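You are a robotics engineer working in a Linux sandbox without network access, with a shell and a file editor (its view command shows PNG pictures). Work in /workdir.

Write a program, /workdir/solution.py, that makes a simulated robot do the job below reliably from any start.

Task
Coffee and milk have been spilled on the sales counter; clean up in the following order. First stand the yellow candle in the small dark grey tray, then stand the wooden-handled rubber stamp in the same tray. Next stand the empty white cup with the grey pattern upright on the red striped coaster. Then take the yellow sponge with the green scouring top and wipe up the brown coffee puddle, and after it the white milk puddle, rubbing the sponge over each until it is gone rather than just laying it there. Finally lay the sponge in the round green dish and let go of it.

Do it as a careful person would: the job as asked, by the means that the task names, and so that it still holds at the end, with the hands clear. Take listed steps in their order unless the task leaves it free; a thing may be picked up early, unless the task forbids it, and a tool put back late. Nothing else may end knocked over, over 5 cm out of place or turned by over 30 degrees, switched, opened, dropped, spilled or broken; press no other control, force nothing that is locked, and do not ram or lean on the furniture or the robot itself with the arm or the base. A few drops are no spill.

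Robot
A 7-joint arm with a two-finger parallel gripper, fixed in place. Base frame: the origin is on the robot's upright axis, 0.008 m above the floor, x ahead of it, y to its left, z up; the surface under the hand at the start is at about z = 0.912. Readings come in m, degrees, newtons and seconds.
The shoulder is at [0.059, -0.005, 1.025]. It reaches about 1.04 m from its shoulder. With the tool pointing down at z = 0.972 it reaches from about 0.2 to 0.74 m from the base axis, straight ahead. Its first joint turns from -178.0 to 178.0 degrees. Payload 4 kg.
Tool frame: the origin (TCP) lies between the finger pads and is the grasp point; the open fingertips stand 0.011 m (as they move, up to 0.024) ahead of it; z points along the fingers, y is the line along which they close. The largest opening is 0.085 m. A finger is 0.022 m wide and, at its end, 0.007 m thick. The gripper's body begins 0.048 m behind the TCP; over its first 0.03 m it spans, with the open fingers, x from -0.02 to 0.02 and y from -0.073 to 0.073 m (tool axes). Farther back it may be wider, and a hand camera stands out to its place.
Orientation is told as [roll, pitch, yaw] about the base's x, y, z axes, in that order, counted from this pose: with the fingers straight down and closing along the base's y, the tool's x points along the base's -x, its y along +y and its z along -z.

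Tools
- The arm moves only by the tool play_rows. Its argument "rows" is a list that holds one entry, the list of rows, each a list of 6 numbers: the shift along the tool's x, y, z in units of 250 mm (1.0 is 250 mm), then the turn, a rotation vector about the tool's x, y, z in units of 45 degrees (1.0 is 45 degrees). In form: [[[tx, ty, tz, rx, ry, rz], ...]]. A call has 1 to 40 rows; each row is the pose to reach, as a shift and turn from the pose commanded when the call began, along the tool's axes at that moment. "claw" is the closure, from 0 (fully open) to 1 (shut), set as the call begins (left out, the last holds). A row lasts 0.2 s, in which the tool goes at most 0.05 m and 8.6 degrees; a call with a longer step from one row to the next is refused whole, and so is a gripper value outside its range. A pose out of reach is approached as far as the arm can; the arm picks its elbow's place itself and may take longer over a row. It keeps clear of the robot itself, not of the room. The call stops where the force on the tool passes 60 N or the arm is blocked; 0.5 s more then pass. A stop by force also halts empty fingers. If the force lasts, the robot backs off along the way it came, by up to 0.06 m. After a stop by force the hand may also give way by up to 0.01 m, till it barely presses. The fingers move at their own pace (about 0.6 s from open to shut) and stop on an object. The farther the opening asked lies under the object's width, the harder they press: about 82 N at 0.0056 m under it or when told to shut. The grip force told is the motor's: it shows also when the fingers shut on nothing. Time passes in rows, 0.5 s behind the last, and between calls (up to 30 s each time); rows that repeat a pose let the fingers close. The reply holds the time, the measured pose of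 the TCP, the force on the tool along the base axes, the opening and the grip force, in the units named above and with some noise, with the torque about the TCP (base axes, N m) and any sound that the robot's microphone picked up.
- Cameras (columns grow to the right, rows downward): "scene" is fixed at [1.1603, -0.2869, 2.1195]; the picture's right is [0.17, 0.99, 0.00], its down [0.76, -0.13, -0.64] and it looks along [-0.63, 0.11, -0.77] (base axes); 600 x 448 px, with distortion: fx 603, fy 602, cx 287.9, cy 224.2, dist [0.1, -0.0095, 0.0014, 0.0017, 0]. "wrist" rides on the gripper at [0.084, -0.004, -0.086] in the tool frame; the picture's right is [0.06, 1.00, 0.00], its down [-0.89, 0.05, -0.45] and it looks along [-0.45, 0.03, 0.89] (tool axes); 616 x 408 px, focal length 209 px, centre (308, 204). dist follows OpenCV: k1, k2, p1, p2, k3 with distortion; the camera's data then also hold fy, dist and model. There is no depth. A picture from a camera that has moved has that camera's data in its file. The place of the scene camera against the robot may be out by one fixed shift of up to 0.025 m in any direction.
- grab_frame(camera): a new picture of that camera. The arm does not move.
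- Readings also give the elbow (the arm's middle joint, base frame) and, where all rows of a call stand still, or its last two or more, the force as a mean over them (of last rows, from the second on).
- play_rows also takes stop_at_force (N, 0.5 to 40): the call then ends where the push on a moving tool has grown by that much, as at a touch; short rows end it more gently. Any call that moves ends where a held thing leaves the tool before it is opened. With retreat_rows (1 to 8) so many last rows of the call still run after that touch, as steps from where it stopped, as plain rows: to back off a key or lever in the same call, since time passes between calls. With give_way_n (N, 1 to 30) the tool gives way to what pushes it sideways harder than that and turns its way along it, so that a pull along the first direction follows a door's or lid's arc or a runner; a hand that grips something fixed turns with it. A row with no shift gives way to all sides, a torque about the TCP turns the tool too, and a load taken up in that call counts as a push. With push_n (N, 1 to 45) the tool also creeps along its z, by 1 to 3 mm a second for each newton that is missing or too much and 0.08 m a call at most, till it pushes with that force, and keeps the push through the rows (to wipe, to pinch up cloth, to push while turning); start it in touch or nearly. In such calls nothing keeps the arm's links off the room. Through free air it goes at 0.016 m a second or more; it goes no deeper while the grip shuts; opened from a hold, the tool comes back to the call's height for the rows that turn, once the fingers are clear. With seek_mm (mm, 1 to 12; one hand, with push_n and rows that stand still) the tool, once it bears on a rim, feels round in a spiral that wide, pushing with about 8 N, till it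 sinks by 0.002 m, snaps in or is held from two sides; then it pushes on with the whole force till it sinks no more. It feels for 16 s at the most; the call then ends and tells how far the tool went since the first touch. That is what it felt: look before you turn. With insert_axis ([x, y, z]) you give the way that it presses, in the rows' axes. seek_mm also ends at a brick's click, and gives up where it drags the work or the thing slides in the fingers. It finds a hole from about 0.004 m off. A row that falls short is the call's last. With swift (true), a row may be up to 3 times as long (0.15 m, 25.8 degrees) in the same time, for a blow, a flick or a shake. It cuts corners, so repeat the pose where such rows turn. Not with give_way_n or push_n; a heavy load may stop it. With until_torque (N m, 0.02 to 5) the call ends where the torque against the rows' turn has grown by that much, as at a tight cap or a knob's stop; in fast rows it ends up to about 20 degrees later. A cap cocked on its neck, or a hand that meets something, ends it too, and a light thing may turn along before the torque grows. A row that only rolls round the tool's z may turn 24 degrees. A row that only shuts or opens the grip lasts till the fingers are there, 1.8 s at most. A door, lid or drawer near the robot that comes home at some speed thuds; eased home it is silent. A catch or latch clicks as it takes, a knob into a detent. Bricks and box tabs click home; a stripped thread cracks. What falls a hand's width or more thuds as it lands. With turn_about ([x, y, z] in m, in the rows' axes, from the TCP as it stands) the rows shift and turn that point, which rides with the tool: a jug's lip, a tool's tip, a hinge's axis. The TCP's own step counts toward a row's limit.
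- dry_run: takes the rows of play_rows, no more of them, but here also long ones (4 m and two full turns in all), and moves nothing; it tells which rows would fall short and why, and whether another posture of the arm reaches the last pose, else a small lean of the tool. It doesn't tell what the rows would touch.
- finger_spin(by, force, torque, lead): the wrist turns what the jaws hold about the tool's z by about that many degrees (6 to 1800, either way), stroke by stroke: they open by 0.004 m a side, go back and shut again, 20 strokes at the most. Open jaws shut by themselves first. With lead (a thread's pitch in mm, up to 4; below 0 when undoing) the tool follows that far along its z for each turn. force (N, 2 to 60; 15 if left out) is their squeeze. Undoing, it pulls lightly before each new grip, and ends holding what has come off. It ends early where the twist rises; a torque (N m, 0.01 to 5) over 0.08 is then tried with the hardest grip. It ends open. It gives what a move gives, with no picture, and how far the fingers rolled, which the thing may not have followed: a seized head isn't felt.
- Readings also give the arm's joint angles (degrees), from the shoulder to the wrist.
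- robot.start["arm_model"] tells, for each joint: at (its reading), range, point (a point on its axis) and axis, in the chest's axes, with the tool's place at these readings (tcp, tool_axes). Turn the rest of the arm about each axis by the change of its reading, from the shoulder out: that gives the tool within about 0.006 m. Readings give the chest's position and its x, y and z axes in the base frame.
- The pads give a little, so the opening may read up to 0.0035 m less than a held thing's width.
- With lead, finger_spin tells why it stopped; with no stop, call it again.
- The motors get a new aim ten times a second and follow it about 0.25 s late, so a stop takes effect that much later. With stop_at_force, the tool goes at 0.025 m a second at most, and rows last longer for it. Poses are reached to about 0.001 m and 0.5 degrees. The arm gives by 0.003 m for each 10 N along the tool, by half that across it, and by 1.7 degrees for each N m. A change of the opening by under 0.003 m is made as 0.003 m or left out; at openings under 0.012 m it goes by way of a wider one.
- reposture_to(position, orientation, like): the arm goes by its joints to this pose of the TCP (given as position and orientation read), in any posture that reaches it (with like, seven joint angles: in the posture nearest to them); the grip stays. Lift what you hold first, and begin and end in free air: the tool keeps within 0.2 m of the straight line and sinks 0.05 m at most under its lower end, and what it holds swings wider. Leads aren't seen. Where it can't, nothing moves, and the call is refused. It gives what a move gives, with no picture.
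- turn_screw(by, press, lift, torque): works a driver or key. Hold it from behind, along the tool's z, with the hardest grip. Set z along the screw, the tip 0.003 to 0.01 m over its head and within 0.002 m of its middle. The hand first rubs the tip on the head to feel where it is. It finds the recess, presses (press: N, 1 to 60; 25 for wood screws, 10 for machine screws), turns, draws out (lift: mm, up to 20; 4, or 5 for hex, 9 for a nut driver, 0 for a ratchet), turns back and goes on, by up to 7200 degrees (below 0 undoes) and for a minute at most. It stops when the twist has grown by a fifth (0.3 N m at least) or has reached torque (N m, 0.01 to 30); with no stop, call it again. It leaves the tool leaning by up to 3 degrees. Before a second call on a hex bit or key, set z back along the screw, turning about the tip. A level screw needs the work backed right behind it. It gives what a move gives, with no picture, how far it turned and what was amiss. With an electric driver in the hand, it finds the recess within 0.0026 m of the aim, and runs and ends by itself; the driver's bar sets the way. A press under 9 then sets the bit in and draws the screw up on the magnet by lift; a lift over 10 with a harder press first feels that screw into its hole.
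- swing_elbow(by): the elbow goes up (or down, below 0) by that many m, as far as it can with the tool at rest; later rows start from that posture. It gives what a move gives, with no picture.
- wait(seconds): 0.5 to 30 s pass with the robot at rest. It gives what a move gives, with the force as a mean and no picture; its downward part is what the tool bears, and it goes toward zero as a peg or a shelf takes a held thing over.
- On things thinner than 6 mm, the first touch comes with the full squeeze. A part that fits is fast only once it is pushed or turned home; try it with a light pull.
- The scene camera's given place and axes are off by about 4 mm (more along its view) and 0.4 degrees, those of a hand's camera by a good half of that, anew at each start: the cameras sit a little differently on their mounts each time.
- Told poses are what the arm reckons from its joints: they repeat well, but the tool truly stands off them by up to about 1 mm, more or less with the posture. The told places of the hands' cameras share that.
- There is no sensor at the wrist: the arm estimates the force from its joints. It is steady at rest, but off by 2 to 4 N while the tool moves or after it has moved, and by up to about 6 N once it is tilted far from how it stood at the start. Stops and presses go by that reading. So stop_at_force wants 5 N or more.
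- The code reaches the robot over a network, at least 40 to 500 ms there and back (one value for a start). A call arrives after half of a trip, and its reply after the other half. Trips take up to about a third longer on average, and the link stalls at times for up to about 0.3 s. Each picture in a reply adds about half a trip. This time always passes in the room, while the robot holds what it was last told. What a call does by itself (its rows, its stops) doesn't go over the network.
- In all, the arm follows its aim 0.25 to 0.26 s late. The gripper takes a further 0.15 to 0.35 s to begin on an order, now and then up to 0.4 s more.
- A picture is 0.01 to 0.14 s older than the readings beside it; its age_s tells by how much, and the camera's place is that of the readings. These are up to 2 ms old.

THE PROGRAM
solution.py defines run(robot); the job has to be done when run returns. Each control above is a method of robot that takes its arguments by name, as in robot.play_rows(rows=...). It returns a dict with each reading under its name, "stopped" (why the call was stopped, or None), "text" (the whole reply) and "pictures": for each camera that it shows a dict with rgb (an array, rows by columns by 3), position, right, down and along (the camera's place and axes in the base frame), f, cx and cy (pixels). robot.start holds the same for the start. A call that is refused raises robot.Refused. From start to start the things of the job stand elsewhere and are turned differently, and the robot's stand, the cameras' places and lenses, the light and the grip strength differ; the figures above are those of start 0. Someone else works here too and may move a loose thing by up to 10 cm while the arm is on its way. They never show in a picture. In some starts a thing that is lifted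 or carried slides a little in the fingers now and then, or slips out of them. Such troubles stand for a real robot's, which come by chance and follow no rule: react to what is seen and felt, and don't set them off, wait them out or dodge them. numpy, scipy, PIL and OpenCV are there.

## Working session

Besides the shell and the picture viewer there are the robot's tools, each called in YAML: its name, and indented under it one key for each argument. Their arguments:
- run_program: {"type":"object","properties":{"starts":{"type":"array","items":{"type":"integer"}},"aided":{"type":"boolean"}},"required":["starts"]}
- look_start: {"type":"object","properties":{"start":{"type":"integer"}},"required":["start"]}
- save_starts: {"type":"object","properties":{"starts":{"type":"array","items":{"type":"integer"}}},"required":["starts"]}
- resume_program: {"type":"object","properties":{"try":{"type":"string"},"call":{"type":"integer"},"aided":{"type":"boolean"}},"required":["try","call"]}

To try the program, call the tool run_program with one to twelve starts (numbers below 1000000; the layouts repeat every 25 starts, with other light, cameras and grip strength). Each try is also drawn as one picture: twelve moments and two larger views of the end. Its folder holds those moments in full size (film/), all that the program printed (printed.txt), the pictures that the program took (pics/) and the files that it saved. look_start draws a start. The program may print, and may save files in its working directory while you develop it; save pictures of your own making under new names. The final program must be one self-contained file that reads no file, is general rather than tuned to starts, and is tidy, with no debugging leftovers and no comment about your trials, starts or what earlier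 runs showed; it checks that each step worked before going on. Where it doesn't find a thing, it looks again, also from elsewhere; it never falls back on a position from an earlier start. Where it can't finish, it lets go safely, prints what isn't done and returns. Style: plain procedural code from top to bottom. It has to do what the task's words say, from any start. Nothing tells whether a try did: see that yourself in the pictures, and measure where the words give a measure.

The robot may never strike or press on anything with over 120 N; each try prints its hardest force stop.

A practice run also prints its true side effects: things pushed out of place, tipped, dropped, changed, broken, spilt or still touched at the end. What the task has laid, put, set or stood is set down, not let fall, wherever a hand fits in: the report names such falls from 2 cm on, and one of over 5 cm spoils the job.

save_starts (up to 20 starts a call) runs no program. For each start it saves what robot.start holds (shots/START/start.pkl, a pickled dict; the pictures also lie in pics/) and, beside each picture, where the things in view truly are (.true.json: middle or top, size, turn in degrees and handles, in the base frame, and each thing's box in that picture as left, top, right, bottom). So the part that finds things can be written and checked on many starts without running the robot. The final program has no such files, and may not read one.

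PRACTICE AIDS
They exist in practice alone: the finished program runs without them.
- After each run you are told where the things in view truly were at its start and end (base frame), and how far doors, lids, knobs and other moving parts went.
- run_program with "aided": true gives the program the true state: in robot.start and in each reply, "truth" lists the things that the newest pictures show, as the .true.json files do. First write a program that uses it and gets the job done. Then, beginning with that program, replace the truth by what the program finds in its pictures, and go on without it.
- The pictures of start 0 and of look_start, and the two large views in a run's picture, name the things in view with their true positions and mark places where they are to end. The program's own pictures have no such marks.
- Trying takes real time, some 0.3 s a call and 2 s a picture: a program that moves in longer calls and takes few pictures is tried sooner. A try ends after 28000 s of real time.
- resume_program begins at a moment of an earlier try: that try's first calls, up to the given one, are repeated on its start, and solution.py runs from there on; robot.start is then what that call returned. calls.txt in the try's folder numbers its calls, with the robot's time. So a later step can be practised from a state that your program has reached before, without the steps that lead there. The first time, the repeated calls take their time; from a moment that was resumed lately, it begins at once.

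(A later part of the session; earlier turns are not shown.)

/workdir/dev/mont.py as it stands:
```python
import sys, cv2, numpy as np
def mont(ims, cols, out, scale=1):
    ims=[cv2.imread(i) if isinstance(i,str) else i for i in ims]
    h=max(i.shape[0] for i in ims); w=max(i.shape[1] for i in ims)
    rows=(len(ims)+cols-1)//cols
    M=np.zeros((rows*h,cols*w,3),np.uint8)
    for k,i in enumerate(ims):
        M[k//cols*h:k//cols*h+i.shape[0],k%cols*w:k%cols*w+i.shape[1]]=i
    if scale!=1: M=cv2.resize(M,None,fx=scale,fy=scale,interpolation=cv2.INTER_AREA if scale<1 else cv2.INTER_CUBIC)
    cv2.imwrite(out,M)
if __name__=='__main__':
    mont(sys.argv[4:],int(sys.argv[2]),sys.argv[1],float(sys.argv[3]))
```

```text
truly, at the start (base frame, m): beeswax candle middle [0.619, -0.235, 0.972], turned 111.0 degrees; jewellery tray middle [0.719, -0.213, 0.934], turned -70.0 degrees; rubber stamp middle [0.637, -0.064, 0.966], turned -35.0 degrees; white dye cup middle [0.342, 0.364, 0.964], turned -121.0 degrees; felted coaster middle [0.046, 0.449, 0.93], turned -127.0 degrees; sponge middle [0.25, 0.197, 0.943]; glazed dish middle [0.174, 0.351, 0.942], turned -139.0 degrees; cash register one key middle [0.465, 0.293, 1.05], slid to -0.0 (shut 0.0, open 0.006); cash register zero key middle [0.461, 0.238, 1.05], slid to -0.0 (shut 0.0, open 0.006); cash register two key middle [0.491, 0.263, 1.05], slid to -0.0 (shut 0.0, open 0.006); cash register four key middle [0.494, 0.318, 1.05], slid to -0.0 (shut 0.0, open 0.006); cash register five key middle [0.52, 0.287, 1.05], slid to -0.0 (shut 0.0, open 0.006); cash register three key middle [0.516, 0.232, 1.05], slid to -0.0 (shut 0.0, open 0.006); cash register seven key middle [0.523, 0.342, 1.05], slid to -0.0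 (shut 0.0, open 0.006); receipt printer lid middle [0.389, 0.556, 1.036], turned to -0.0 degrees (shut 0.0, open 95.0); cash register six key middle [0.545, 0.256, 1.05], slid to -0.0 (shut 0.0, open 0.006)
truly, at the end (base frame, m): beeswax candle middle [0.729, -0.252, 0.976], turned 84.0 degrees; jewellery tray middle [0.719, -0.213, 0.934], turned -70.0 degrees; rubber stamp middle [0.703, -0.178, 0.97], turned -9.0 degrees; white dye cup middle [0.047, 0.447, 0.97], turned -124.0 degrees; felted coaster middle [0.046, 0.449, 0.93], turned -127.0 degrees; sponge middle [0.174, 0.349, 0.947]; glazed dish middle [0.174, 0.351, 0.942], turned -139.0 degrees; cash register cash key middle [0.584, 0.113, 1.05], slid to -0.0 (shut 0.0, open 0.006); cash register open key middle [0.543, 0.163, 1.05], slid to -0.0 (shut 0.0, open 0.006); cash register card key middle [0.623, 0.145, 1.05], slid to -0.0 (shut 0.0, open 0.006); cash register zero key middle [0.461, 0.238, 1.05], slid to -0.0 (shut 0.0, open 0.006); cash register void key middle [0.581, 0.195, 1.05], slid to -0.0 (shut 0.0, open 0.006); cash register three key middle [0.516, 0.232, 1.05], slid to -0.0 (shut 0.0, open 0.006); cash register two key middle [0.491, 0.263, 1.05], slid to -0.0 (shut 0.0, open 0.006); cash register six key middle [0.545, 0.256, 1.05], slid to -0.0 (shut 0.0, open 0.006); cash register add key middle [0.619, 0.227, 1.05], slid to -0.0 (shut 0.0, open 0.006)
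truly, parts that move: cash register one key slides from 0 (shut) to 6 (open) mm: -0 at the start, -0 to -0 on the way, -0 at the end; cash register zero key slides from 0 (shut) to 6 (open) mm: -0 at the start, -0 to -0 on the way, -0 at the end; cash register two key slides from 0 (shut) to 6 (open) mm: -0 at the start, -0 to -0 on the way, -0 at the end; cash register four key slides from 0 (shut) to 6 (open) mm: -0 at the start, -0 to -0 on the way, -0 at the end; cash register five key slides from 0 (shut) to 6 (open) mm: -0 at the start, -0 to -0 on the way, -0 at the end; cash register three key slides from 0 (shut) to 6 (open) mm: -0 at the start, -0 to -0 on the way, -0 at the end; cash register seven key slides from 0 (shut) to 6 (open) mm: -0 at the start, -0 to -0 on the way, -0 at the end; receipt printer lid turns from 0 (shut) to 95 (open) degrees: -0 at the start, -0 to -0 on the way, -0 at the end
Done: look the counter over.
Done: stand the candle in the tray.
Done: stand the stamp in the tray.
Done: stand the cup on the coaster.
Done: find the coffee.
Done: find the milk.
Done: wipe up the coffee.
Done: wipe up the milk.
Done: lay the sponge in the dish.
Done: check the cup again.
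Done: check the candle again.
Done: check the stamp again.

start 139: the program ran to its end; ended at 491 s after 194 calls; force stops 0; side effects: none; picture: runs/025_start139/film.png
truly, at the start (base frame, m): beeswax candle middle [0.291, -0.444, 0.969], turned -13.0 degrees; jewellery tray middle [0.41, -0.38, 0.932], turned 94.0 degrees; rubber stamp middle [0.523, -0.273, 0.963], turned 166.0 degrees; white dye cup middle [0.58, 0.19, 0.962], turned 70.0 degrees; felted coaster middle [0.375, 0.476, 0.927], turned 172.0 degrees; sponge middle [0.383, 0.113, 0.94]; glazed dish middle [0.389, 0.303, 0.939], turned -175.0 degrees; cash register one key middle [0.563, 0.053, 1.047], slid to -0.0 (shut 0.0, open 0.006); cash register zero key middle [0.522, 0.015, 1.047], slid to -0.0 (shut 0.0, open 0.006); cash register four key middle [0.601, 0.05, 1.047], slid to -0.0 (shut 0.0, open 0.006); cash register two key middle [0.56, 0.013, 1.047], slid to -0.0 (shut 0.0, open 0.006); receipt printer lid middle [0.69, 0.295, 1.034], turned to -0.0 degrees (shut 0.0, open 95.0); cash register five key middle [0.598, 0.01, 1.047], slid to -0.0 (shut 0.0, open 0.006); cash register seven key middle [0.639, 0.048, 1.047], slid to -0.0 (shut 0.0, open 0.006); cash register three key middle [0.557, -0.027, 1.047], slid to -0.0 (shut 0.0, open 0.006); receipt printer middle [0.665, 0.297, 0.974], turned -94.0 degrees
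truly, at the end (base frame, m): beeswax candle middle [0.414, -0.426, 0.974], turned 9.0 degrees; jewellery tray middle [0.41, -0.38, 0.932], turned 94.0 degrees; rubber stamp middle [0.409, -0.345, 0.968], turned -177.0 degrees; white dye cup middle [0.378, 0.479, 0.968], turned 56.0 degrees; felted coaster middle [0.375, 0.476, 0.927], turned 172.0 degrees; sponge middle [0.392, 0.304, 0.944]; glazed dish middle [0.39, 0.304, 0.939], turned -175.0 degrees; cash register cash key middle [0.524, -0.16, 1.047], slid to -0.0 (shut 0.0, open 0.006); cash register open key middle [0.529, -0.095, 1.047], slid to -0.0 (shut 0.0, open 0.006); cash register card key middle [0.574, -0.163, 1.047], slid to -0.0 (shut 0.0, open 0.006); cash register void key middle [0.579, -0.099, 1.047], slid to -0.0 (shut 0.0, open 0.006); cash register three key middle [0.557, -0.027, 1.047], slid to -0.0 (shut 0.0, open 0.006); cash register zero key middle [0.522, 0.015, 1.047], slid to -0.0 (shut 0.0, open 0.006); cash register add key middle [0.629, -0.102, 1.047], slid to -0.0 (shut 0.0, open 0.006); cash register six key middle [0.595, -0.03, 1.047], slid to -0.0 (shut 0.0, open 0.006); cash register two key middle [0.56, 0.013, 1.047], slid to -0.0 (shut 0.0, open 0.006)
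truly, parts that move: cash register one key slides from 0 (shut) to 6 (open) mm: -0 at the start, -0 to -0 on the way, -0 at the end; cash register zero key slides from 0 (shut) to 6 (open) mm: -0 at the start, -0 to -0 on the way, -0 at the end; cash register four key slides from 0 (shut) to 6 (open) mm: -0 at the start, -0 to -0 on the way, -0 at the end; cash register two key slides from 0 (shut) to 6 (open) mm: -0 at the start, -0 to -0 on the way, -0 at the end; receipt printer lid turns from 0 (shut) to 95 (open) degrees: -0 at the start, -0 to -0 on the way, -0 at the end; cash register five key slides from 0 (shut) to 6 (open) mm: -0 at the start, -0 to -0 on the way, -0 at the end; cash register seven key slides from 0 (shut) to 6 (open) mm: -0 at the start, -0 to -0 on the way, -0 at the end; cash register three key slides from 0 (shut) to 6 (open) mm: -0 at the start, -0 to -0 on the way, -0 at the end
Done: look the counter over.
Done: stand the candle in the tray.
Done: stand the stamp in the tray.
Done: stand the cup on the coaster.
Done: find the coffee.
Done: find the milk.
Done: wipe up the coffee.
Done: wipe up the milk.
Done: lay the sponge in the dish.
Done: check the cup again.
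Done: check the candle again.
Done: check the stamp again.

start 174: the program ran to its end; ended at 445 s after 184 calls; force stops 0; side effects: none; picture: runs/025_start174/film.png
truly, at the start (base frame, m): beeswax candle middle [0.288, -0.202, 0.965], turned -78.0 degrees; jewellery tray middle [0.3, -0.375, 0.929], turned 97.0 degrees; rubber stamp middle [0.502, -0.288, 0.959], turned -152.0 degrees; white dye cup middle [0.529, 0.223, 0.958], turned -170.0 degrees; felted coaster middle [0.415, 0.521, 0.923], turned 172.0 degrees; sponge middle [0.376, 0.153, 0.937]; glazed dish middle [0.42, 0.35, 0.936], turned 177.0 degrees; cash register zero key middle [0.556, 0.062, 1.044], slid to -0.0 (shut 0.0, open 0.006); cash register one key middle [0.598, 0.097, 1.044], slid to -0.0 (shut 0.0, open 0.006); cash register two key middle [0.594, 0.058, 1.044], slid to -0.0 (shut 0.0, open 0.006); cash register four key middle [0.636, 0.093, 1.044], slid to -0.0 (shut 0.0, open 0.006); cash register three key middle [0.589, 0.018, 1.044], slid to -0.0 (shut 0.0, open 0.006); cash register five key middle [0.632, 0.053, 1.044], slid to -0.0 (shut 0.0, open 0.006); cash register seven key middle [0.674, 0.089, 1.044], slid to -0.0 (shut 0.0, open 0.006); cash register six key middle [0.627, 0.014, 1.044], slid to -0.0 (shut 0.0, open 0.006); cash register open key middle [0.558, -0.049, 1.044], slid to -0.0 (shut 0.0, open 0.006)
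truly, at the end (base frame, m): beeswax candle middle [0.305, -0.436, 0.971], turned -98.0 degrees; jewellery tray middle [0.3, -0.375, 0.929], turned 97.0 degrees; rubber stamp middle [0.293, -0.327, 0.965], turned -143.0 degrees; white dye cup middle [0.416, 0.524, 0.964], turned -51.0 degrees; felted coaster middle [0.415, 0.521, 0.923], turned 172.0 degrees; sponge middle [0.423, 0.349, 0.941]; glazed dish middle [0.42, 0.35, 0.936], turned 177.0 degrees; cash register cash key middle [0.55, -0.114, 1.044], slid to -0.0 (shut 0.0, open 0.006); cash register card key middle [0.6, -0.119, 1.044], slid to -0.0 (shut 0.0, open 0.006); cash register open key middle [0.558, -0.049, 1.044], slid to -0.0 (shut 0.0, open 0.006); gift voucher middle [0.318, -0.642, 0.926], turned -100.0 degrees
truly, parts that move: cash register zero key slides from 0 (shut) to 6 (open) mm: -0 at the start, -0 to -0 on the way, -0 at the end; cash register one key slides from 0 (shut) to 6 (open) mm: -0 at the start, -0 to -0 on the way, -0 at the end; cash register two key slides from 0 (shut) to 6 (open) mm: -0 at the start, -0 to -0 on the way, -0 at the end; cash register four key slides from 0 (shut) to 6 (open) mm: -0 at the start, -0 to -0 on the way, -0 at the end; cash register three key slides from 0 (shut) to 6 (open) mm: -0 at the start, -0 to -0 on the way, -0 at the end; cash register five key slides from 0 (shut) to 6 (open) mm: -0 at the start, -0 to -0 on the way, -0 at the end; cash register seven key slides from 0 (shut) to 6 (open) mm: -0 at the start, -0 to -0 on the way, -0 at the end; cash register six key slides from 0 (shut) to 6 (open) mm: -0 at the start, -0 to -0 on the way, -0 at the end
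Done: look the counter over.
Done: stand the candle in the tray.
Done: stand the stamp in the tray.
Done: stand the cup on the coaster.
Done: find the coffee.
Done: find the milk.
Done: wipe up the coffee.
Done: wipe up the milk.
Done: lay the sponge in the dish.
Done: check the cup again.
Done: check the candle again.
Done: check the stamp again.

start 160: the program ran to its end; ended at 448 s after 193 calls; force stops 0; side effects: none; picture: runs/025_start160/film.png
truly, at the start (base frame, m): beeswax candle middle [0.318, -0.391, 0.961], turned 167.0 degrees; jewellery tray middle [0.45, -0.443, 0.923], turned -103.0 degrees; rubber stamp middle [0.541, -0.229, 0.955], turned -37.0 degrees; white dye cup middle [0.526, 0.242, 0.953], turned -169.0 degrees; felted coaster middle [0.403, 0.529, 0.919], turned -6.0 degrees; sponge middle [0.37, 0.147, 0.932]; glazed dish middle [0.398, 0.362, 0.931], turned 168.0 degrees; cash register zero key middle [0.558, 0.071, 1.039], slid to -0.0 (shut 0.0, open 0.006); cash register one key middle [0.597, 0.11, 1.039], slid to -0.0 (shut 0.0, open 0.006); cash register two key middle [0.596, 0.07, 1.039], slid to -0.0 (shut 0.0, open 0.006); cash register four key middle [0.635, 0.109, 1.039], slid to -0.0 (shut 0.0, open 0.006); cash register three key middle [0.595, 0.03, 1.039], slid to -0.0 (shut 0.0, open 0.006); cash register five key middle [0.634, 0.069, 1.039], slid to -0.0 (shut 0.0, open 0.006); cash register seven key middle [0.673, 0.109, 1.039], slid to -0.0 (shut 0.0, open 0.006); cash register six key middle [0.633, 0.029, 1.039], slid to -0.0 (shut 0.0, open 0.006); cash register eight key middle [0.672, 0.069, 1.039], slid to -0.0 (shut 0.0, open 0.006)
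truly, at the end (base frame, m): beeswax candle middle [0.436, -0.486, 0.966], turned 162.0 degrees; jewellery tray middle [0.45, -0.443, 0.923], turned -103.0 degrees; rubber stamp middle [0.459, -0.404, 0.96], turned -27.0 degrees; white dye cup middle [0.404, 0.529, 0.959], turned 161.0 degrees; felted coaster middle [0.403, 0.529, 0.919], turned -6.0 degrees; sponge middle [0.398, 0.362, 0.936]; glazed dish middle [0.398, 0.362, 0.931], turned 168.0 degrees; cash register cash key middle [0.568, -0.104, 1.039], slid to -0.0 (shut 0.0, open 0.006); cash register open key middle [0.57, -0.039, 1.039], slid to -0.0 (shut 0.0, open 0.006); cash register card key middle [0.618, -0.105, 1.039], slid to -0.0 (shut 0.0, open 0.006); cash register void key middle [0.62, -0.04, 1.039], slid to -0.0 (shut 0.0, open 0.006); cash register three key middle [0.595, 0.03, 1.039], slid to -0.0 (shut 0.0, open 0.006); cash register zero key middle [0.558, 0.071, 1.039], slid to -0.0 (shut 0.0, open 0.006)
truly, parts that move: cash register zero key slides from 0 (shut) to 6 (open) mm: -0 at the start, -0 to -0 on the way, -0 at the end; cash register one key slides from 0 (shut) to 6 (open) mm: -0 at the start, -0 to -0 on the way, -0 at the end; cash register two key slides from 0 (shut) to 6 (open) mm: -0 at the start, -0 to -0 on the way, -0 at the end; cash register four key slides from 0 (shut) to 6 (open) mm: -0 at the start, -0 to -0 on the way, -0 at the end; cash register three key slides from 0 (shut) to 6 (open) mm: -0 at the start, -0 to -0 on the way, -0 at the end; cash register five key slides from 0 (shut) to 6 (open) mm: -0 at the start, -0 to -0 on the way, -0 at the end; cash register seven key slides from 0 (shut) to 6 (open) mm: -0 at the start, -0 to -0 on the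 way, -0 at the end; cash register six key slides from 0 (shut) to 6 (open) mm: -0 at the start, -0 to -0 on the way, -0 at the end
Done: look the counter over.
Done: stand the candle in the tray.
Done: stand the stamp in the tray.
Done: stand the cup on the coaster.
Done: find the coffee.
Done: find the milk.
Done: wipe up the coffee.
Done: wipe up the milk.
Done: lay the sponge in the dish.
Done: check the cup again.
Done: check the candle again.
Done: check the stamp again.

start 165: the program ran to its end; ended at 595 s after 218 calls; force stops 0; side effects: none; picture: runs/025_start165/film.png
truly, at the start (base frame, m): beeswax candle middle [0.413, -0.291, 0.955], turned 100.0 degrees; jewellery tray middle [0.399, -0.449, 0.919], turned 3.0 degrees; rubber stamp middle [0.589, -0.196, 0.949], turned -131.0 degrees; white dye cup middle [0.482, 0.267, 0.948], turned -173.0 degrees; felted coaster middle [0.342, 0.537, 0.913], turned -177.0 degrees; sponge middle [0.306, 0.188, 0.927]; glazed dish middle [0.38, 0.381, 0.925], turned -178.0 degrees; cash register zero key middle [0.537, 0.109, 1.034], slid to -0.0 (shut 0.0, open 0.006); cash register one key middle [0.574, 0.15, 1.034], slid to -0.0 (shut 0.0, open 0.006); cash register two key middle [0.575, 0.11, 1.034], slid to -0.0 (shut 0.0, open 0.006); cash register four key middle [0.612, 0.151, 1.034], slid to -0.0 (shut 0.0, open 0.006); cash register three key middle [0.576, 0.07, 1.034], slid to -0.0 (shut 0.0, open 0.006); cash register five key middle [0.613, 0.111, 1.034], slid to -0.0 (shut 0.0, open 0.006); cash register seven key middle [0.65, 0.152, 1.034], slid to -0.0 (shut 0.0, open 0.006); cash register six key middle [0.614, 0.071, 1.034], slid to -0.0 (shut 0.0,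 open 0.006); cash register open key middle [0.554, -0.001, 1.034], slid to -0.0 (shut 0.0, open 0.006)
truly, at the end (base frame, m): beeswax candle middle [0.344, -0.453, 0.96], turned 80.0 degrees; jewellery tray middle [0.399, -0.449, 0.919], turned 3.0 degrees; rubber stamp middle [0.445, -0.447, 0.954], turned -55.0 degrees; white dye cup middle [0.342, 0.535, 0.954], turned 172.0 degrees; felted coaster middle [0.342, 0.537, 0.913], turned -177.0 degrees; sponge middle [0.379, 0.381, 0.931]; glazed dish middle [0.38, 0.381, 0.925], turned -178.0 degrees; cash register cash key middle [0.556, -0.066, 1.034], slid to -0.0 (shut 0.0, open 0.006); cash register open key middle [0.554, -0.001, 1.034], slid to -0.0 (shut 0.0, open 0.006); cash register card key middle [0.606, -0.064, 1.034], slid to -0.0 (shut 0.0, open 0.006); gift voucher middle [0.403, -0.624, 0.916], turned -92.0 degrees
truly, parts that move: cash register zero key slides from 0 (shut) to 6 (open) mm: -0 at the start, -0 to -0 on the way, -0 at the end; cash register one key slides from 0 (shut) to 6 (open) mm: -0 at the start, -0 to -0 on the way, -0 at the end; cash register two key slides from 0 (shut) to 6 (open) mm: -0 at the start, -0 to -0 on the way, -0 at the end; cash register four key slides from 0 (shut) to 6 (open) mm: -0 at the start, -0 to -0 on the way, -0 at the end; cash register three key slides from 0 (shut) to 6 (open) mm: -0 at the start, -0 to -0 on the way, -0 at the end; cash register five key slides from 0 (shut) to 6 (open) mm: -0 at the start, -0 to -0 on the way, -0 at the end; cash register seven key slides from 0 (shut) to 6 (open) mm: -0 at the start, -0 to -0 on the way, -0 at the end; cash register six key slides from 0 (shut) to 6 (open) mm: -0 at the start,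 -0 to -0 on the way, -0 at the end
Done: look the counter over.
Done: stand the candle in the tray.
Trouble: nothing bore the stamp.
Done: stand the stamp in the tray.
Done: stand the cup on the coaster.
Done: find the coffee.
Done: find the milk.
Done: wipe up the coffee.
Done: wipe up the milk.
Done: lay the sponge in the dish.
Done: check the cup again.
Done: check the candle again.
Done: check the stamp again.

start 140: the program ran to its end; ended at 470 s after 188 calls; force stops 0; side effects: none; picture: runs/025_start140/film.png
truly, at the start (base frame, m): beeswax candle middle [0.413, -0.291, 0.955], turned 100.0 degrees; jewellery tray middle [0.399, -0.449, 0.919], turned 3.0 degrees; rubber stamp middle [0.589, -0.196, 0.949], turned -131.0 degrees; white dye cup middle [0.482, 0.267, 0.948], turned -173.0 degrees; felted coaster middle [0.342, 0.537, 0.913], turned -177.0 degrees; sponge middle [0.306, 0.188, 0.927]; glazed dish middle [0.38, 0.381, 0.925], turned -178.0 degrees; cash register cash key middle [0.556, -0.066, 1.034], slid to -0.0 (shut 0.0, open 0.006); cash register card key middle [0.606, -0.064, 1.034], slid to -0.0 (shut 0.0, open 0.006); cash register open key middle [0.554, -0.001, 1.034], slid to -0.0 (shut 0.0, open 0.006); cash register void key middle [0.604, 0.001, 1.034], slid to -0.0 (shut 0.0, open 0.006); cash register add key middle [0.654, 0.002, 1.034], slid to -0.0 (shut 0.0, open 0.006); cash register three key middle [0.576, 0.07, 1.034], slid to -0.0 (shut 0.0, open 0.006); cash drawer middle [0.595, 0.04, 0.946], slid to 0.0 (shut 0.0, open 0.2); cash register six key middle [0.614, 0.071, 1.034], slid to -0.0 (shut 0.0, open 0.006); cash register zero key middle [0.537, 0.109, 1.034], slid to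 -0.0 (shut 0.0, open 0.006)
truly, at the end (base frame, m): beeswax candle middle [0.338, -0.451, 0.96], turned 80.0 degrees; jewellery tray middle [0.399, -0.449, 0.919], turned 3.0 degrees; rubber stamp middle [0.439, -0.447, 0.954], turned -71.0 degrees; white dye cup middle [0.342, 0.539, 0.954], turned -170.0 degrees; felted coaster middle [0.342, 0.537, 0.913], turned -177.0 degrees; sponge middle [0.38, 0.382, 0.931]; glazed dish middle [0.38, 0.381, 0.925], turned -178.0 degrees; cash register cash key middle [0.556, -0.066, 1.034], slid to -0.0 (shut 0.0, open 0.006); cash register open key middle [0.554, -0.001, 1.034], slid to -0.0 (shut 0.0, open 0.006); cash register card key middle [0.606, -0.064, 1.034], slid to -0.0 (shut 0.0, open 0.006); gift voucher middle [0.403, -0.624, 0.916], turned -92.0 degrees
truly, parts that move: cash register cash key slides from 0 (shut) to 6 (open) mm: -0 at the start, -0 to -0 on the way, -0 at the end; cash register card key slides from 0 (shut) to 6 (open) mm: -0 at the start, -0 to -0 on the way, -0 at the end; cash register open key slides from 0 (shut) to 6 (open) mm: -0 at the start, -0 to -0 on the way, -0 at the end; cash register void key slides from 0 (shut) to 6 (open) mm: -0 at the start, -0 to -0 on the way, -0 at the end; cash register add key slides from 0 (shut) to 6 (open) mm: -0 at the start, -0 to -0 on the way, -0 at the end; cash register three key slides from 0 (shut) to 6 (open) mm: -0 at the start, -0 to -0 on the way, -0 at the end; cash drawer slides from 0 (shut) to 200 (open) mm: 0 at the start, 0 to 0 on the way, 0 at the end; cash register six key slides from 0 (shut) to 6 (open) mm: -0 at the start, -0 to -0 on the way, -0 at the end
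Done: look the counter over.
Done: stand the candle in the tray.
Done: stand the stamp in the tray.
Done: stand the cup on the coaster.
Done: find the coffee.
Done: find the milk.
Done: wipe up the coffee.
Done: wipe up the milk.
Done: lay the sponge in the dish.
Done: check the cup again.
Done: check the candle again.
Done: check the stamp again.

start 150: the program ran to its end; ended at 465 s after 196 calls; force stops 0; side effects: none; picture: runs/025_start150/film.png
truly, at the start (base frame, m): beeswax candle middle [-0.011, -0.56, 0.957], turned 170.0 degrees; jewellery tray middle [0.075, -0.614, 0.919], turned -115.0 degrees; rubber stamp middle [0.176, -0.433, 0.951], turned -62.0 degrees; white dye cup middle [0.557, -0.108, 0.95], turned 135.0 degrees; felted coaster middle [0.597, 0.233, 0.915], turned 134.0 degrees; sponge middle [0.433, -0.098, 0.928]; glazed dish middle [0.525, 0.062, 0.927], turned 123.0 degrees; cash register cash key middle [0.373, -0.408, 1.035], slid to -0.0 (shut 0.0, open 0.006); cash register open key middle [0.414, -0.358, 1.035], slid to -0.0 (shut 0.0, open 0.006); cash register card key middle [0.411, -0.44, 1.035], slid to -0.0 (shut 0.0, open 0.006); cash register void key middle [0.453, -0.39, 1.035], slid to -0.0 (shut 0.0, open 0.006); cash register three key middle [0.478, -0.319, 1.035], slid to -0.0 (shut 0.0, open 0.006); cash register zero key middle [0.474, -0.264, 1.035], slid to -0.0 (shut 0.0, open 0.006)
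truly, at the end (base frame, m): beeswax candle middle [0.053, -0.651, 0.962], turned 176.0 degrees; jewellery tray middle [0.076, -0.615, 0.919], turned -115.0 degrees; rubber stamp middle [0.088, -0.582, 0.956], turned -144.0 degrees; white dye cup middle [0.596, 0.231, 0.956], turned 127.0 degrees; felted coaster middle [0.597, 0.233, 0.915], turned 134.0 degrees; sponge middle [0.526, 0.06, 0.932]; glazed dish middle [0.525, 0.062, 0.927], turned 123.0 degrees; cash register cash key middle [0.373, -0.408, 1.035], slid to -0.0 (shut 0.0, open 0.006); cash register open key middle [0.414, -0.358, 1.035], slid to -0.0 (shut 0.0, open 0.006); cash register card key middle [0.411, -0.44, 1.035], slid to -0.0 (shut 0.0, open 0.006); cash register void key middle [0.453, -0.39, 1.035], slid to -0.0 (shut 0.0, open 0.006); cash register three key middle [0.478, -0.319, 1.035], slid to -0.0 (shut 0.0, open 0.006); cash register zero key middle [0.474, -0.264, 1.035], slid to -0.0 (shut 0.0, open 0.006)
truly, parts that move: cash register cash key slides from 0 (shut) to 6 (open) mm: -0 at the start, -0 to -0 on the way, -0 at the end; cash register open key slides from 0 (shut) to 6 (open) mm: -0 at the start, -0 to -0 on the way, -0 at the end; cash register card key slides from 0 (shut) to 6 (open) mm: -0 at the start, -0 to -0 on the way, -0 at the end; cash register void key slides from 0 (shut) to 6 (open) mm: -0 at the start, -0 to -0 on the way, -0 at the end; cash register three key slides from 0 (shut) to 6 (open) mm: -0 at the start, -0 to -0 on the way, -0 at the end; cash register zero key slides from 0 (shut) to 6 (open) mm: -0 at the start, -0 to -0 on the way, -0 at the end; cash register add key slides from 0 (shut) to 6 (open) mm: -0 at the start, -0 to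 -0 on the way, -0 at the end; cash register six key slides from 0 (shut) to 6 (open) mm: -0 at the start, -0 to -0 on the way, -0 at the end
Done: look the counter over.
Done: stand the candle in the tray.
Done: stand the stamp in the tray.
Done: stand the cup on the coaster.
Done: find the coffee.
Done: find the milk.
Done: wipe up the coffee.
Done: wipe up the milk.
Done: lay the sponge in the dish.
Done: check the cup again.
Done: check the candle again.
Done: check the stamp again.

start 145: the program ran to its end; ended at 441 s after 183 calls; force stops 0; side effects: none; picture: runs/025_start145/film.png
truly, at the start (base frame, m): beeswax candle middle [0.317, -0.407, 0.969], turned -79.0 degrees; jewellery tray middle [0.41, -0.469, 0.931], turned -111.0 degrees; rubber stamp middle [0.574, -0.264, 0.963], turned 92.0 degrees; white dye cup middle [0.534, 0.216, 0.961], turned -178.0 degrees; felted coaster middle [0.404, 0.507, 0.927], turned 160.0 degrees; sponge middle [0.342, 0.127, 0.94]; glazed dish middle [0.419, 0.346, 0.939], turned 160.0 degrees; cash register zero key middle [0.545, 0.05, 1.047], slid to -0.0 (shut 0.0, open 0.006); cash register one key middle [0.587, 0.086, 1.047], slid to -0.0 (shut 0.0, open 0.006); cash register two key middle [0.583, 0.046, 1.047], slid to -0.0 (shut 0.0, open 0.006); cash register four key middle [0.625, 0.083, 1.047], slid to -0.0 (shut 0.0, open 0.006); spare till roll middle [0.518, 0.504, 0.949], turned -142.0 degrees; cash register three key middle [0.58, 0.006, 1.047], slid to -0.0 (shut 0.0, open 0.006); cash register five key middle [0.621, 0.043, 1.047], slid to -0.0 (shut 0.0, open 0.006); cash register seven key middle [0.663, 0.08, 1.047], slid to -0.0 (shut 0.0, open 0.006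); receipt printer lid middle [0.718, 0.326, 1.033], turned to -0.0 degrees (shut 0.0, open 95.0)
truly, at the end (base frame, m): beeswax candle middle [0.391, -0.509, 0.973], turned -88.0 degrees; jewellery tray middle [0.41, -0.469, 0.931], turned -111.0 degrees; rubber stamp middle [0.421, -0.433, 0.967], turned 89.0 degrees; white dye cup middle [0.407, 0.506, 0.967], turned -166.0 degrees; felted coaster middle [0.404, 0.507, 0.927], turned 160.0 degrees; sponge middle [0.42, 0.341, 0.944]; glazed dish middle [0.419, 0.346, 0.939], turned 160.0 degrees; cash register cash key middle [0.544, -0.126, 1.047], slid to -0.0 (shut 0.0, open 0.006); cash register open key middle [0.55, -0.061, 1.047], slid to -0.0 (shut 0.0, open 0.006); cash register card key middle [0.594, -0.13, 1.047], slid to -0.0 (shut 0.0, open 0.006); cash register void key middle [0.6, -0.066, 1.047], slid to -0.0 (shut 0.0, open 0.006); cash register three key middle [0.58, 0.006, 1.047], slid to -0.0 (shut 0.0, open 0.006); price scanner middle [0.596, -0.447, 0.974], turned -95.0 degrees
truly, parts that move: cash register zero key slides from 0 (shut) to 6 (open) mm: -0 at the start, -0 to -0 on the way, -0 at the end; cash register one key slides from 0 (shut) to 6 (open) mm: -0 at the start, -0 to -0 on the way, -0 at the end; cash register two key slides from 0 (shut) to 6 (open) mm: -0 at the start, -0 to -0 on the way, -0 at the end; cash register four key slides from 0 (shut) to 6 (open) mm: -0 at the start, -0 to -0 on the way, -0 at the end; cash register three key slides from 0 (shut) to 6 (open) mm: -0 at the start, -0 to -0 on the way, -0 at the end; cash register five key slides from 0 (shut) to 6 (open) mm: -0 at the start, -0 to -0 on the way, -0 at the end; cash register seven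 key slides from 0 (shut) to 6 (open) mm: -0 at the start, -0 to -0 on the way, -0 at the end; receipt printer lid turns from 0 (shut) to 95 (open) degrees: -0 at the start, -0 to -0 on the way, -0 at the end
Done: look the counter over.
Done: stand the candle in the tray.
Done: stand the stamp in the tray.
Done: stand the cup on the coaster.
Done: find the coffee.
Done: find the milk.
Done: wipe up the coffee.
Done: wipe up the milk.
Done: lay the sponge in the dish.
Done: check the cup again.
Done: check the candle again.
Done: check the stamp again.

start 177: the program ran to its end; ended at 497 s after 252 calls; force stops 0; side effects: counter sponge was laid on the spill, not wiped over it; picture: runs/025_start177/film.png
truly, at the start (base frame, m): beeswax candle middle [0.137, -0.378, 0.971], turned 101.0 degrees; jewellery tray middle [0.081, -0.602, 0.935], turned 131.0 degrees; rubber stamp middle [0.32, -0.582, 0.965], turned 165.0 degrees; white dye cup middle [0.654, -0.156, 0.964], turned 60.0 degrees; felted coaster middle [0.696, 0.084, 0.929], turned 128.0 degrees; sponge middle [0.439, -0.141, 0.942]; glazed dish middle [0.569, -0.02, 0.941], turned 29.0 degrees; cash register zero key middle [0.515, -0.339, 1.05], slid to -0.0 (shut 0.0, open 0.006); cash register one key middle [0.57, -0.338, 1.05], slid to -0.0 (shut 0.0, open 0.006); cash register two key middle [0.542, -0.366, 1.05], slid to -0.0 (shut 0.0, open 0.006)
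truly, at the end (base frame, m): beeswax candle middle [0.137, -0.378, 0.971], turned 101.0 degrees; jewellery tray middle [0.081, -0.602, 0.935], turned 131.0 degrees; rubber stamp middle [0.32, -0.582, 0.965], turned 165.0 degrees; white dye cup middle [0.654, -0.156, 0.964], turned 60.0 degrees; felted coaster middle [0.696, 0.084, 0.929], turned 128.0 degrees; sponge middle [0.439, -0.141, 0.942]; glazed dish middle [0.569, -0.02, 0.941], turned 29.0 degrees; cash register cash key middle [0.4, -0.471, 1.05], slid to -0.0 (shut 0.0, open 0.006); cash register open key middle [0.446, -0.426, 1.05], slid to -0.0 (shut 0.0, open 0.006); cash register card key middle [0.435, -0.507, 1.05], slid to -0.0 (shut 0.0, open 0.006); cash register void key middle [0.481, -0.461, 1.05], slid to -0.0 (shut 0.0, open 0.006); cash register zero key middle [0.515, -0.339, 1.05], slid to -0.0 (shut 0.0, open 0.006); cash register three key middle [0.513, -0.394, 1.05], slid to -0.0 (shut 0.0, open 0.006); cash register two key middle [0.542, -0.366, 1.05], slid to -0.0 (shut 0.0, open 0.006); cash register add key middle [0.516, -0.497, 1.05], slid to -0.0 (shut 0.0, open 0.006); cash register six key middle [0.54, -0.421, 1.05], slid to -0.0 (shut 0.0, open 0.006)
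truly, parts that move: cash register zero key slides from 0 (shut) to 6 (open) mm: -0 at the start, -0 to -0 on the way, -0 at the end; cash register one key slides from 0 (shut) to 6 (open) mm: -0 at the start, -0 to -0 on the way, -0 at the end; cash register two key slides from 0 (shut) to 6 (open) mm: -0 at the start, -0 to -0 on the way, -0 at the end; cash register three key slides from 0 (shut) to 6 (open) mm: -0 at the start, -0 to -0 on the way, -0 at the end; cash register four key slides from 0 (shut) to 6 (open) mm: -0 at the start, -0 to -0 on the way, -0 at the end; cash register five key slides from 0 (shut) to 6 (open) mm: -0 at the start, -0 to -0 on the way, -0 at the end; cash register seven key slides from 0 (shut) to 6 (open) mm: -0 at the start, -0 to -0 on the way, -0 at the end; cash register six key slides from 0 (shut) to 6 (open) mm: -0 at the start, -0 to -0 on the way, -0 at the end
Done: look the counter over.
Trouble: the candle was not found.
Trouble: the candle was not found.
Trouble: the candle was not found.
Trouble: the candle was not found.
Trouble: the candle was not found.
Not done: stand the candle in the tray.
Not done: stand the stamp in the tray.
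Not done: stand the cup on the coaster.
Not done: find the coffee.
Not done: find the milk.
Not done: wipe up the coffee.
Not done: wipe up the milk.
Not done: lay the sponge in the dish.
Not done: check the cup again.
Not done: check the candle again.
Not done: check the stamp again.
```

```bash
cd /workdir && head -90 runs/025_start177/trace.txt | cut -c1-190 | grep -v " play " 
```

```text
2 repo {} t9.0 [0.459,0.025,1.25] [0,25,-176] F[-0.4,0.3,-1.2] w0.0852 g0.0  
4 grab {camera=wrist}
6 grab {camera=wrist}
8 grab {camera=wrist}
10 grab {camera=wrist}
12 grab {camera=wrist}
14 grab {camera=wrist}
16 grab {camera=wrist}
18 grab {camera=wrist}
20 grab {camera=wrist}
22 grab {camera=wrist}
24 grab {camera=wrist}
   counter_height  -> 0.925
   find keypad -> {shape=keypad xy=[0.518, -0.441] yaw=43.500 scale=1.000 score=0.533}
   find tray -> {shape=tray xy=[0.086, -0.6] yaw=130.500 scale=1.070 score=0.560}
   find coaster -> {shape=coaster xy=[0.696, 0.086] yaw=38.500 scale=1.000 score=0.479}
   find dish -> {shape=dish xy=[0.568, -0.02] yaw=0.000 scale=1.000 score=0.455}
   find candle -> {shape=candle xy=[0.139, -0.376] yaw=0.000 scale=1.000 score=0.460}
   find stamp -> {shape=stamp xy=[0.322, -0.582] yaw=165.500 scale=1.000 score=0.424}
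   find cup -> {shape=cup xy=[0.652, -0.156] yaw=0.000 scale=1.000 score=0.483}
   find sponge -> {shape=sponge xy=[0.438, -0.14] yaw=38.500 scale=1.000 score=0.433}
   find_puddle coffee -> arr(361, 361)
   find_puddle milk -> arr(361, 361)
PRINT Done: look the counter over.
32 repo {} t88.7 [0.08,-0.475,1.145] [0,27,92] F[0.7,0.7,3.1] w0.0296 g0.1  
33 grab {camera=wrist}
   find tray -> {shape=tray xy=[0.08, -0.6] yaw=132.000 scale=1.030 score=0.581}
35 grab {camera=wrist}
   find candle -> {shape=candle xy=[0.184, -0.485] yaw=0.000 scale=1.000 score=0.148}
37 grab {camera=wrist}
   find candle -> {shape=candle xy=[0.139, -0.375] yaw=0.000 scale=1.000 score=0.320}
39 grab {camera=wrist}
   find candle -> {shape=candle xy=[0.139, -0.375] yaw=0.000 scale=1.000 score=0.309}
   find lying candle -> {shape=lying candle xy=[0.173, -0.52] yaw=18.500 scale=1.000 score=0.145}
41 grab {camera=wrist}
   find lying candle -> {shape=lying candle xy=[0.193, -0.5] yaw=51.500 scale=1.000 score=0.123}
43 grab {camera=wrist}
45 grab {camera=wrist}
47 grab {camera=wrist}
49 grab {camera=wrist}
51 grab {camera=wrist}
53 grab {camera=wrist}
55 grab {camera=wrist}
57 repo {} t130.2 [0.346,0.164,1.22] [0,10,-150] F[0.2,1.0,0.8] w0.0296 g0.0  
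58 grab {camera=wrist}
60 grab {camera=wrist}
62 grab {camera=wrist}
64 grab {camera=wrist}
   find candle -> {shape=candle xy=[0.14, -0.376] yaw=0.000 scale=1.000 score=0.455}
66 grab {camera=wrist}
   find candle -> {shape=candle xy=[0.188, -0.484] yaw=0.000 scale=1.000 score=0.155}
68 grab {camera=wrist}
   find candle -> {shape=candle xy=[0.139, -0.375] yaw=0.000 scale=1.000 score=0.287}
```

```bash
cd /workdir && n=$(grep -n "nothing bore" runs/025_start165/trace.txt | cut -d: -f1); sed -n "$((n-32)),$((n+50))p" runs/025_start165/trace.txt | cut -c1-210
```

```text
53 grab {camera=wrist}
   find tray -> {shape=tray xy=[0.398, -0.448] yaw=3.000 scale=1.000 score=0.542}
PRINT Done: stand the candle in the tray.
54 play {} t145.7 [0.326,-0.353,1.132] [0,26,127] F[-1.2,-0.6,1.0] w0.0821 g0.1  
55 grab {camera=wrist}
   find tray -> {shape=tray xy=[0.398, -0.448] yaw=3.000 scale=1.000 score=0.535}
56 play {} t152.4 [0.28,-0.354,1.134] [0,25,122] F[0.3,-0.2,-0.7] w0.0821 g0.1  
57 grab {camera=wrist}
   find candle -> {shape=candle xy=[0.342, -0.451] yaw=0.000 scale=1.000 score=0.600}
58 play {} t155.5 [0.476,-0.155,1.132] [0,26,159] F[-0.8,-1.7,0.3] w0.0821 g0.1  
59 grab {camera=wrist}
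   find stamp -> {shape=stamp xy=[0.587, -0.196] yaw=48.500 scale=1.000 score=0.455}
   plan_grasp stamp tray -> {cost=0.655 pose=[0.587, -0.196, 0.975, -80.407, 10.0, 0.0]}
60 play {claw=0.341} t166.7 [0.476,-0.156,1.132] [0,26,159] F[-0.9,-1.8,0.3] w0.056 g0.1  
61 play {} t169.6 [0.588,-0.195,1.045] [0,10,100] F[-0.1,-0.5,2.7] w0.056 g0.1  
62 grab {camera=wrist}
   refine stamp -> {shape=stamp xy=[0.587, -0.196] yaw=48.500 scale=1.000 score=0.138}
63 play {} t173.7 [0.475,-0.154,1.132] [0,26,159] F[-0.8,-0.6,0.7] w0.056 g0.0  
64 grab {camera=wrist}
   find stamp -> {shape=stamp xy=[0.587, -0.196] yaw=48.500 scale=1.000 score=0.470}
   plan_grasp stamp tray -> {cost=0.655 pose=[0.587, -0.196, 0.975, -80.407, 10.0, 0.0]}
65 play {claw=0.341} t184.1 [0.476,-0.154,1.131] [0,26,159] F[-0.8,-0.4,0.0] w0.056 g0.0  
66 play {} t187.0 [0.587,-0.196,1.045] [0,10,100] F[-0.7,-1.7,1.5] w0.056 g0.0  
67 grab {camera=wrist}
   refine stamp -> {shape=stamp xy=[0.587, -0.195] yaw=48.500 scale=1.000 score=0.334}
68 play {stop_at_force=9} t192.4 [0.588,-0.196,0.974] [0,10,100] F[0.0,-2.3,1.9] w0.056 g0.0  
69 play {claw=0.788} t194.5 [0.588,-0.196,0.975] [0,10,100] F[-0.4,-2.3,2.5] w0.0313 g68.0  
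   plan_release stamp -> (0.214,[0.445, -0.446, 0.981, -19.174, 10.0, 0.0])
70 play {} t201.6 [0.446,-0.446,1.012] [0,10,161] F[-1.0,-0.5,-0.5] w0.0293 g59.4  
71 grab {camera=wrist}
   misfit tray -> 0.000
72 play {stop_at_force=6} t209.2 [0.446,-0.446,0.959] [0,10,161] F[-1.3,-2.5,1.1] w0.0293 g59.5  
PRINT Trouble: nothing bore the stamp.
73 play {} t217.7 [0.588,-0.195,1.015] [0,10,100] F[-1.2,-1.3,0.9] w0.0293 g59.4  
74 play {stop_at_force=6} t226.4 [0.588,-0.196,0.952] [0,10,100] F[-1.8,-2.6,2.2] w0.0293 g59.6  
75 play {stop_at_force=6} t228.0 [0.588,-0.195,0.952] [0,10,100] F[-1.5,-1.8,1.8] w0.0293 g59.6 stopped in row 5: the force on the tool changed by as much as was aske 
76 play {stop_at_force=6} t229.5 [0.587,-0.195,0.952] [0,10,100] F[-0.4,-1.2,1.1] w0.0293 g59.8 stopped in row 4: the force on the tool changed by as much as was aske 
77 play {claw=0.341} t231.3 [0.587,-0.195,0.952] [0,10,100] F[-0.5,-1.3,0.8] w0.056 g0.1  
78 play {} t233.3 [0.587,-0.196,1.018] [0,10,100] F[0.1,-1.9,0.4] w0.056 g0.0  
79 play {claw=0.341} t234.7 [0.587,-0.195,1.017] [0,10,100] F[-0.1,-1.8,0.4] w0.056 g0.0  
80 play {} t236.0 [0.586,-0.196,1.062] [0,10,100] F[-2.0,-1.2,1.0] w0.056 g0.0  
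81 play {} t239.0 [0.325,-0.351,1.131] [0,26,127] F[-1.0,-0.2,0.3] w0.056 g0.0  
82 grab {camera=wrist}
   find tray -> {shape=tray xy=[0.398, -0.448] yaw=3.000 scale=1.000 score=0.535}
83 play {} t245.0 [0.28,-0.352,1.134] [0,25,122] F[-0.5,-0.8,1.5] w0.056 g0.1  
84 grab {camera=wrist}
   find candle -> {shape=candle xy=[0.342, -0.451] yaw=0.000 scale=1.000 score=0.600}
85 play {} t248.2 [0.477,-0.154,1.134] [0,26,159] F[-1.3,-0.5,0.0] w0.056 g0.1  
86 grab {camera=wrist}
   find stamp -> {shape=stamp xy=[0.578, -0.171] yaw=51.500 scale=1.000 score=0.403}
87 play {} t258.4 [0.499,-0.088,1.131] [0,26,160] F[0.0,-1.6,0.9] w0.056 g0.0  
88 grab {camera=wrist}
   find stamp -> {shape=stamp xy=[0.58, -0.174] yaw=57.000 scale=1.000 score=0.398}
   plan_grasp stamp tray -> {cost=1.817 pose=[0.58, -0.174, 0.975, -88.483, 10.0, 0.0]}
89 play {claw=0.341} t269.4 [0.499,-0.088,1.132] [0,26,160] F[0.1,-1.8,0.8] w0.056 g0.0  
90 play {} t272.8 [0.579,-0.174,1.045] [0,10,92] F[-0.8,-0.2,1.9] w0.056 g0.0  
91 grab {camera=wrist}
   refine stamp -> {shape=stamp xy=[0.58, -0.171] yaw=55.500 scale=1.000 score=0.213}
92 play {stop_at_force=9} t278.3 [0.58,-0.172,0.975] [0,10,92] F[-1.8,-1.3,0.9] w0.056 g0.0  
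93 play {claw=0.788} t280.5 [0.58,-0.172,0.975] [0,10,92] F[-1.5,-1.4,1.9] w0.0313 g67.3  
   plan_release stamp -> (0.214,[0.445, -0.446, 0.981, -19.174, 10.0, 0.0])
94 play {} t288.2 [0.444,-0.446,1.012] [0,10,160] F[-0.1,-0.6,0.9] w0.0313 g67.4  
95 grab {camera=wrist}
   misfit tray -> 0.000
96 play {stop_at_force=6} t294.2 [0.444,-0.446,0.98] [0,10,161] F[-0.8,-0.9,2.0] w0.0313 g67.3 stopped in row 25: the force on the tool changed by as much as was ask 
97 play {stop_at_force=6} t295.8 [0.444,-0.446,0.98] [0,10,161] F[-0.8,-0.6,1.8] w0.0313 g66.9 stopped in row 5: the force on the tool changed by as much as was aske 
98 play {claw=0.341} t297.7 [0.444,-0.446,0.98] [0,10,161] F[-0.5,-0.8,1.5] w0.0563 g0.1  
99 play {} t299.6 [0.444,-0.445,1.046] [0,10,161] F[0.6,-0.3,0.2] w0.0563 g0.1  
100 play {} t301.7 [0.364,-0.353,1.129] [0,27,131] F[-0.8,-1.9,1.2] w0.0563 g0.1  
101 grab {camera=wrist}
   find stamp -> {shape=stamp xy=[0.444, -0.446] yaw=125.500 scale=1.000 score=0.517}
102 play {} t305.2 [0.326,-0.353,1.132] [0,26,127] F[-1.7,-1.4,0.9] w0.0563 g0.0  
103 grab {camera=wrist}
   find tray -> {shape=tray xy=[0.396, -0.448] yaw=1.500 scale=1.000 score=0.424}
PRINT Done: stand the stamp in the tray.
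104 play {} t315.9 [0.284,0.423,1.131] [0,28,-118] F[-0.5,-1.1,0.5] w0.0563 g0.0  
105 repo {} t319.2 [0.282,0.424,1.128] [0,28,-118] F[-0.9,0.0,0.9] w0.0563 g0.1  
106 grab {camera=wrist}
   find coaster -> {shape=coaster xy=[0.342, 0.534] yaw=3.000 scale=1.000 score=0.600}
107 play {} t322.5 [0.309,0.293,1.137] [0,24,-130] F[-1.1,0.6,-0.5] w0.0563 g0.0  
108 grab {camera=wrist}
   find dish -> {shape=dish xy=[0.378, 0.38] yaw=0.000 scale=1.000 score=0.583}
109 play {} t325.0 [0.26,0.154,1.156] [0,11,-142] F[-1.5,-1.5,0.1] w0.0563 g0.1  
```

```bash
cd /workdir && python3 dev/show.py 2 1.3 runs/025_start165:71,95 runs/025_start177:35,37; cat dev/show.py; ls runs/025_start165/film runs/025_start165/pics | head -40
```

```text
import sys,pickle
sys.path.insert(0,'/workdir/dev')
from mont import mont
import cv2
ims=[]
for a in sys.argv[3:]:
    d,c=a.split(':'); L=pickle.load(open('/workdir/runs/'+d+'/rec.pkl','rb'))
    for i in c.split(','):
        im=list(L[int(i)][2]['pictures'].values())[0]['rgb'][...,::-1].copy(); cv2.putText(im,d+':'+i,(4,400),0,.6,(0,255,0),2); ims.append(im)
mont(ims,int(sys.argv[1]),'/workdir/dev/a.png',float(sys.argv[2]))
runs/025_start165/film:
00_0s.png
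01_28s.png
02_76s.png
03_100s.png
04_133s.png
05_167s.png
06_226s.png
07_273s.png
08_340s.png
09_421s.png
10_499s.png
11_595s.png

runs/025_start165/pics:
000_scene.json
000_scene.png
000_wrist.json
000_wrist.png
005_wrist.json
005_wrist.png
007_wrist.json
007_wrist.png
010_wrist.json
010_wrist.png
012_wrist.json
012_wrist.png
015_wrist.json
015_wrist.png
017_wrist.json
017_wrist.png
019_wrist.json
019_wrist.png
022_wrist.json
022_wrist.png
024_wrist.json
024_wrist.png
026_wrist.json
026_wrist.png
030_wrist.jsonTraceback (most recent call last):
  File "/workdir/dev/show.py", line 7, in <module>
    d,c=a.split(':'); L=pickle.load(open('/workdir/runs/'+d+'/rec.pkl','rb'))
                                    ~~~~^^^^^^^^^^^^^^^^^^^^^^^^^^^^^^^^^^^^
FileNotFoundError: [Errno 2] No such file or directory: '/workdir/runs/runs/025_start165/rec.pkl'
```

View /workdir/dev/a.png

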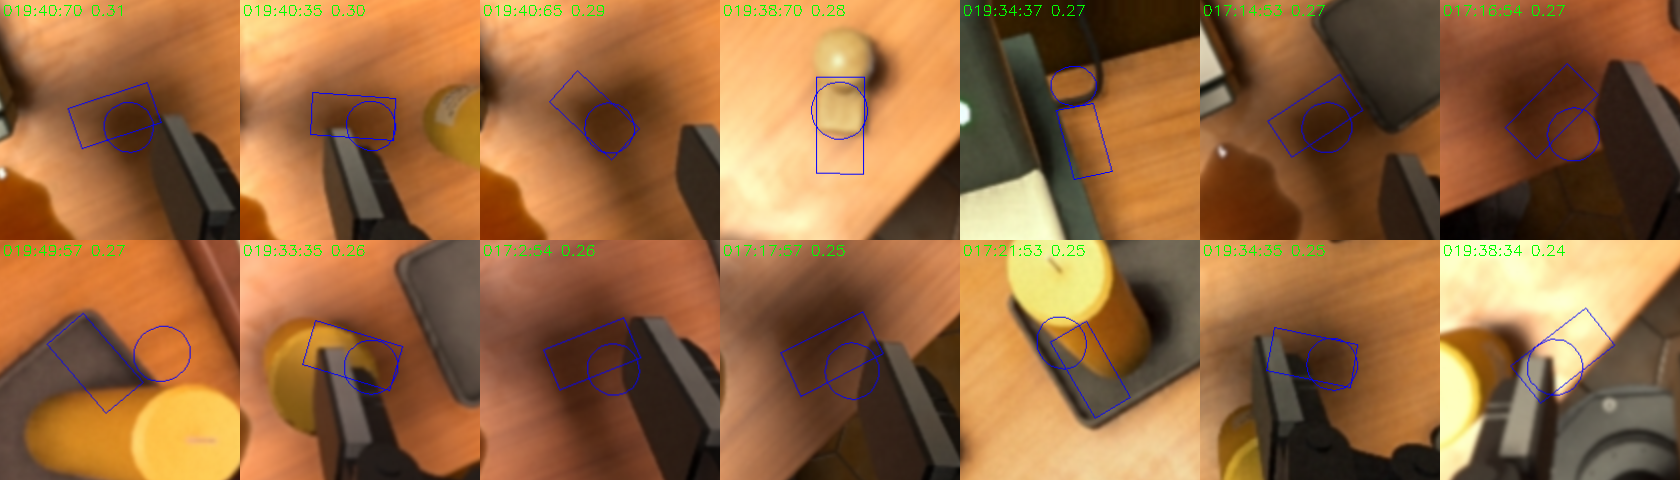

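```bash
cd /workdir && python3 dev/show.py 2 1.3 025_start165:71,95 025_start177:35,37
```

```text
(no output)
```

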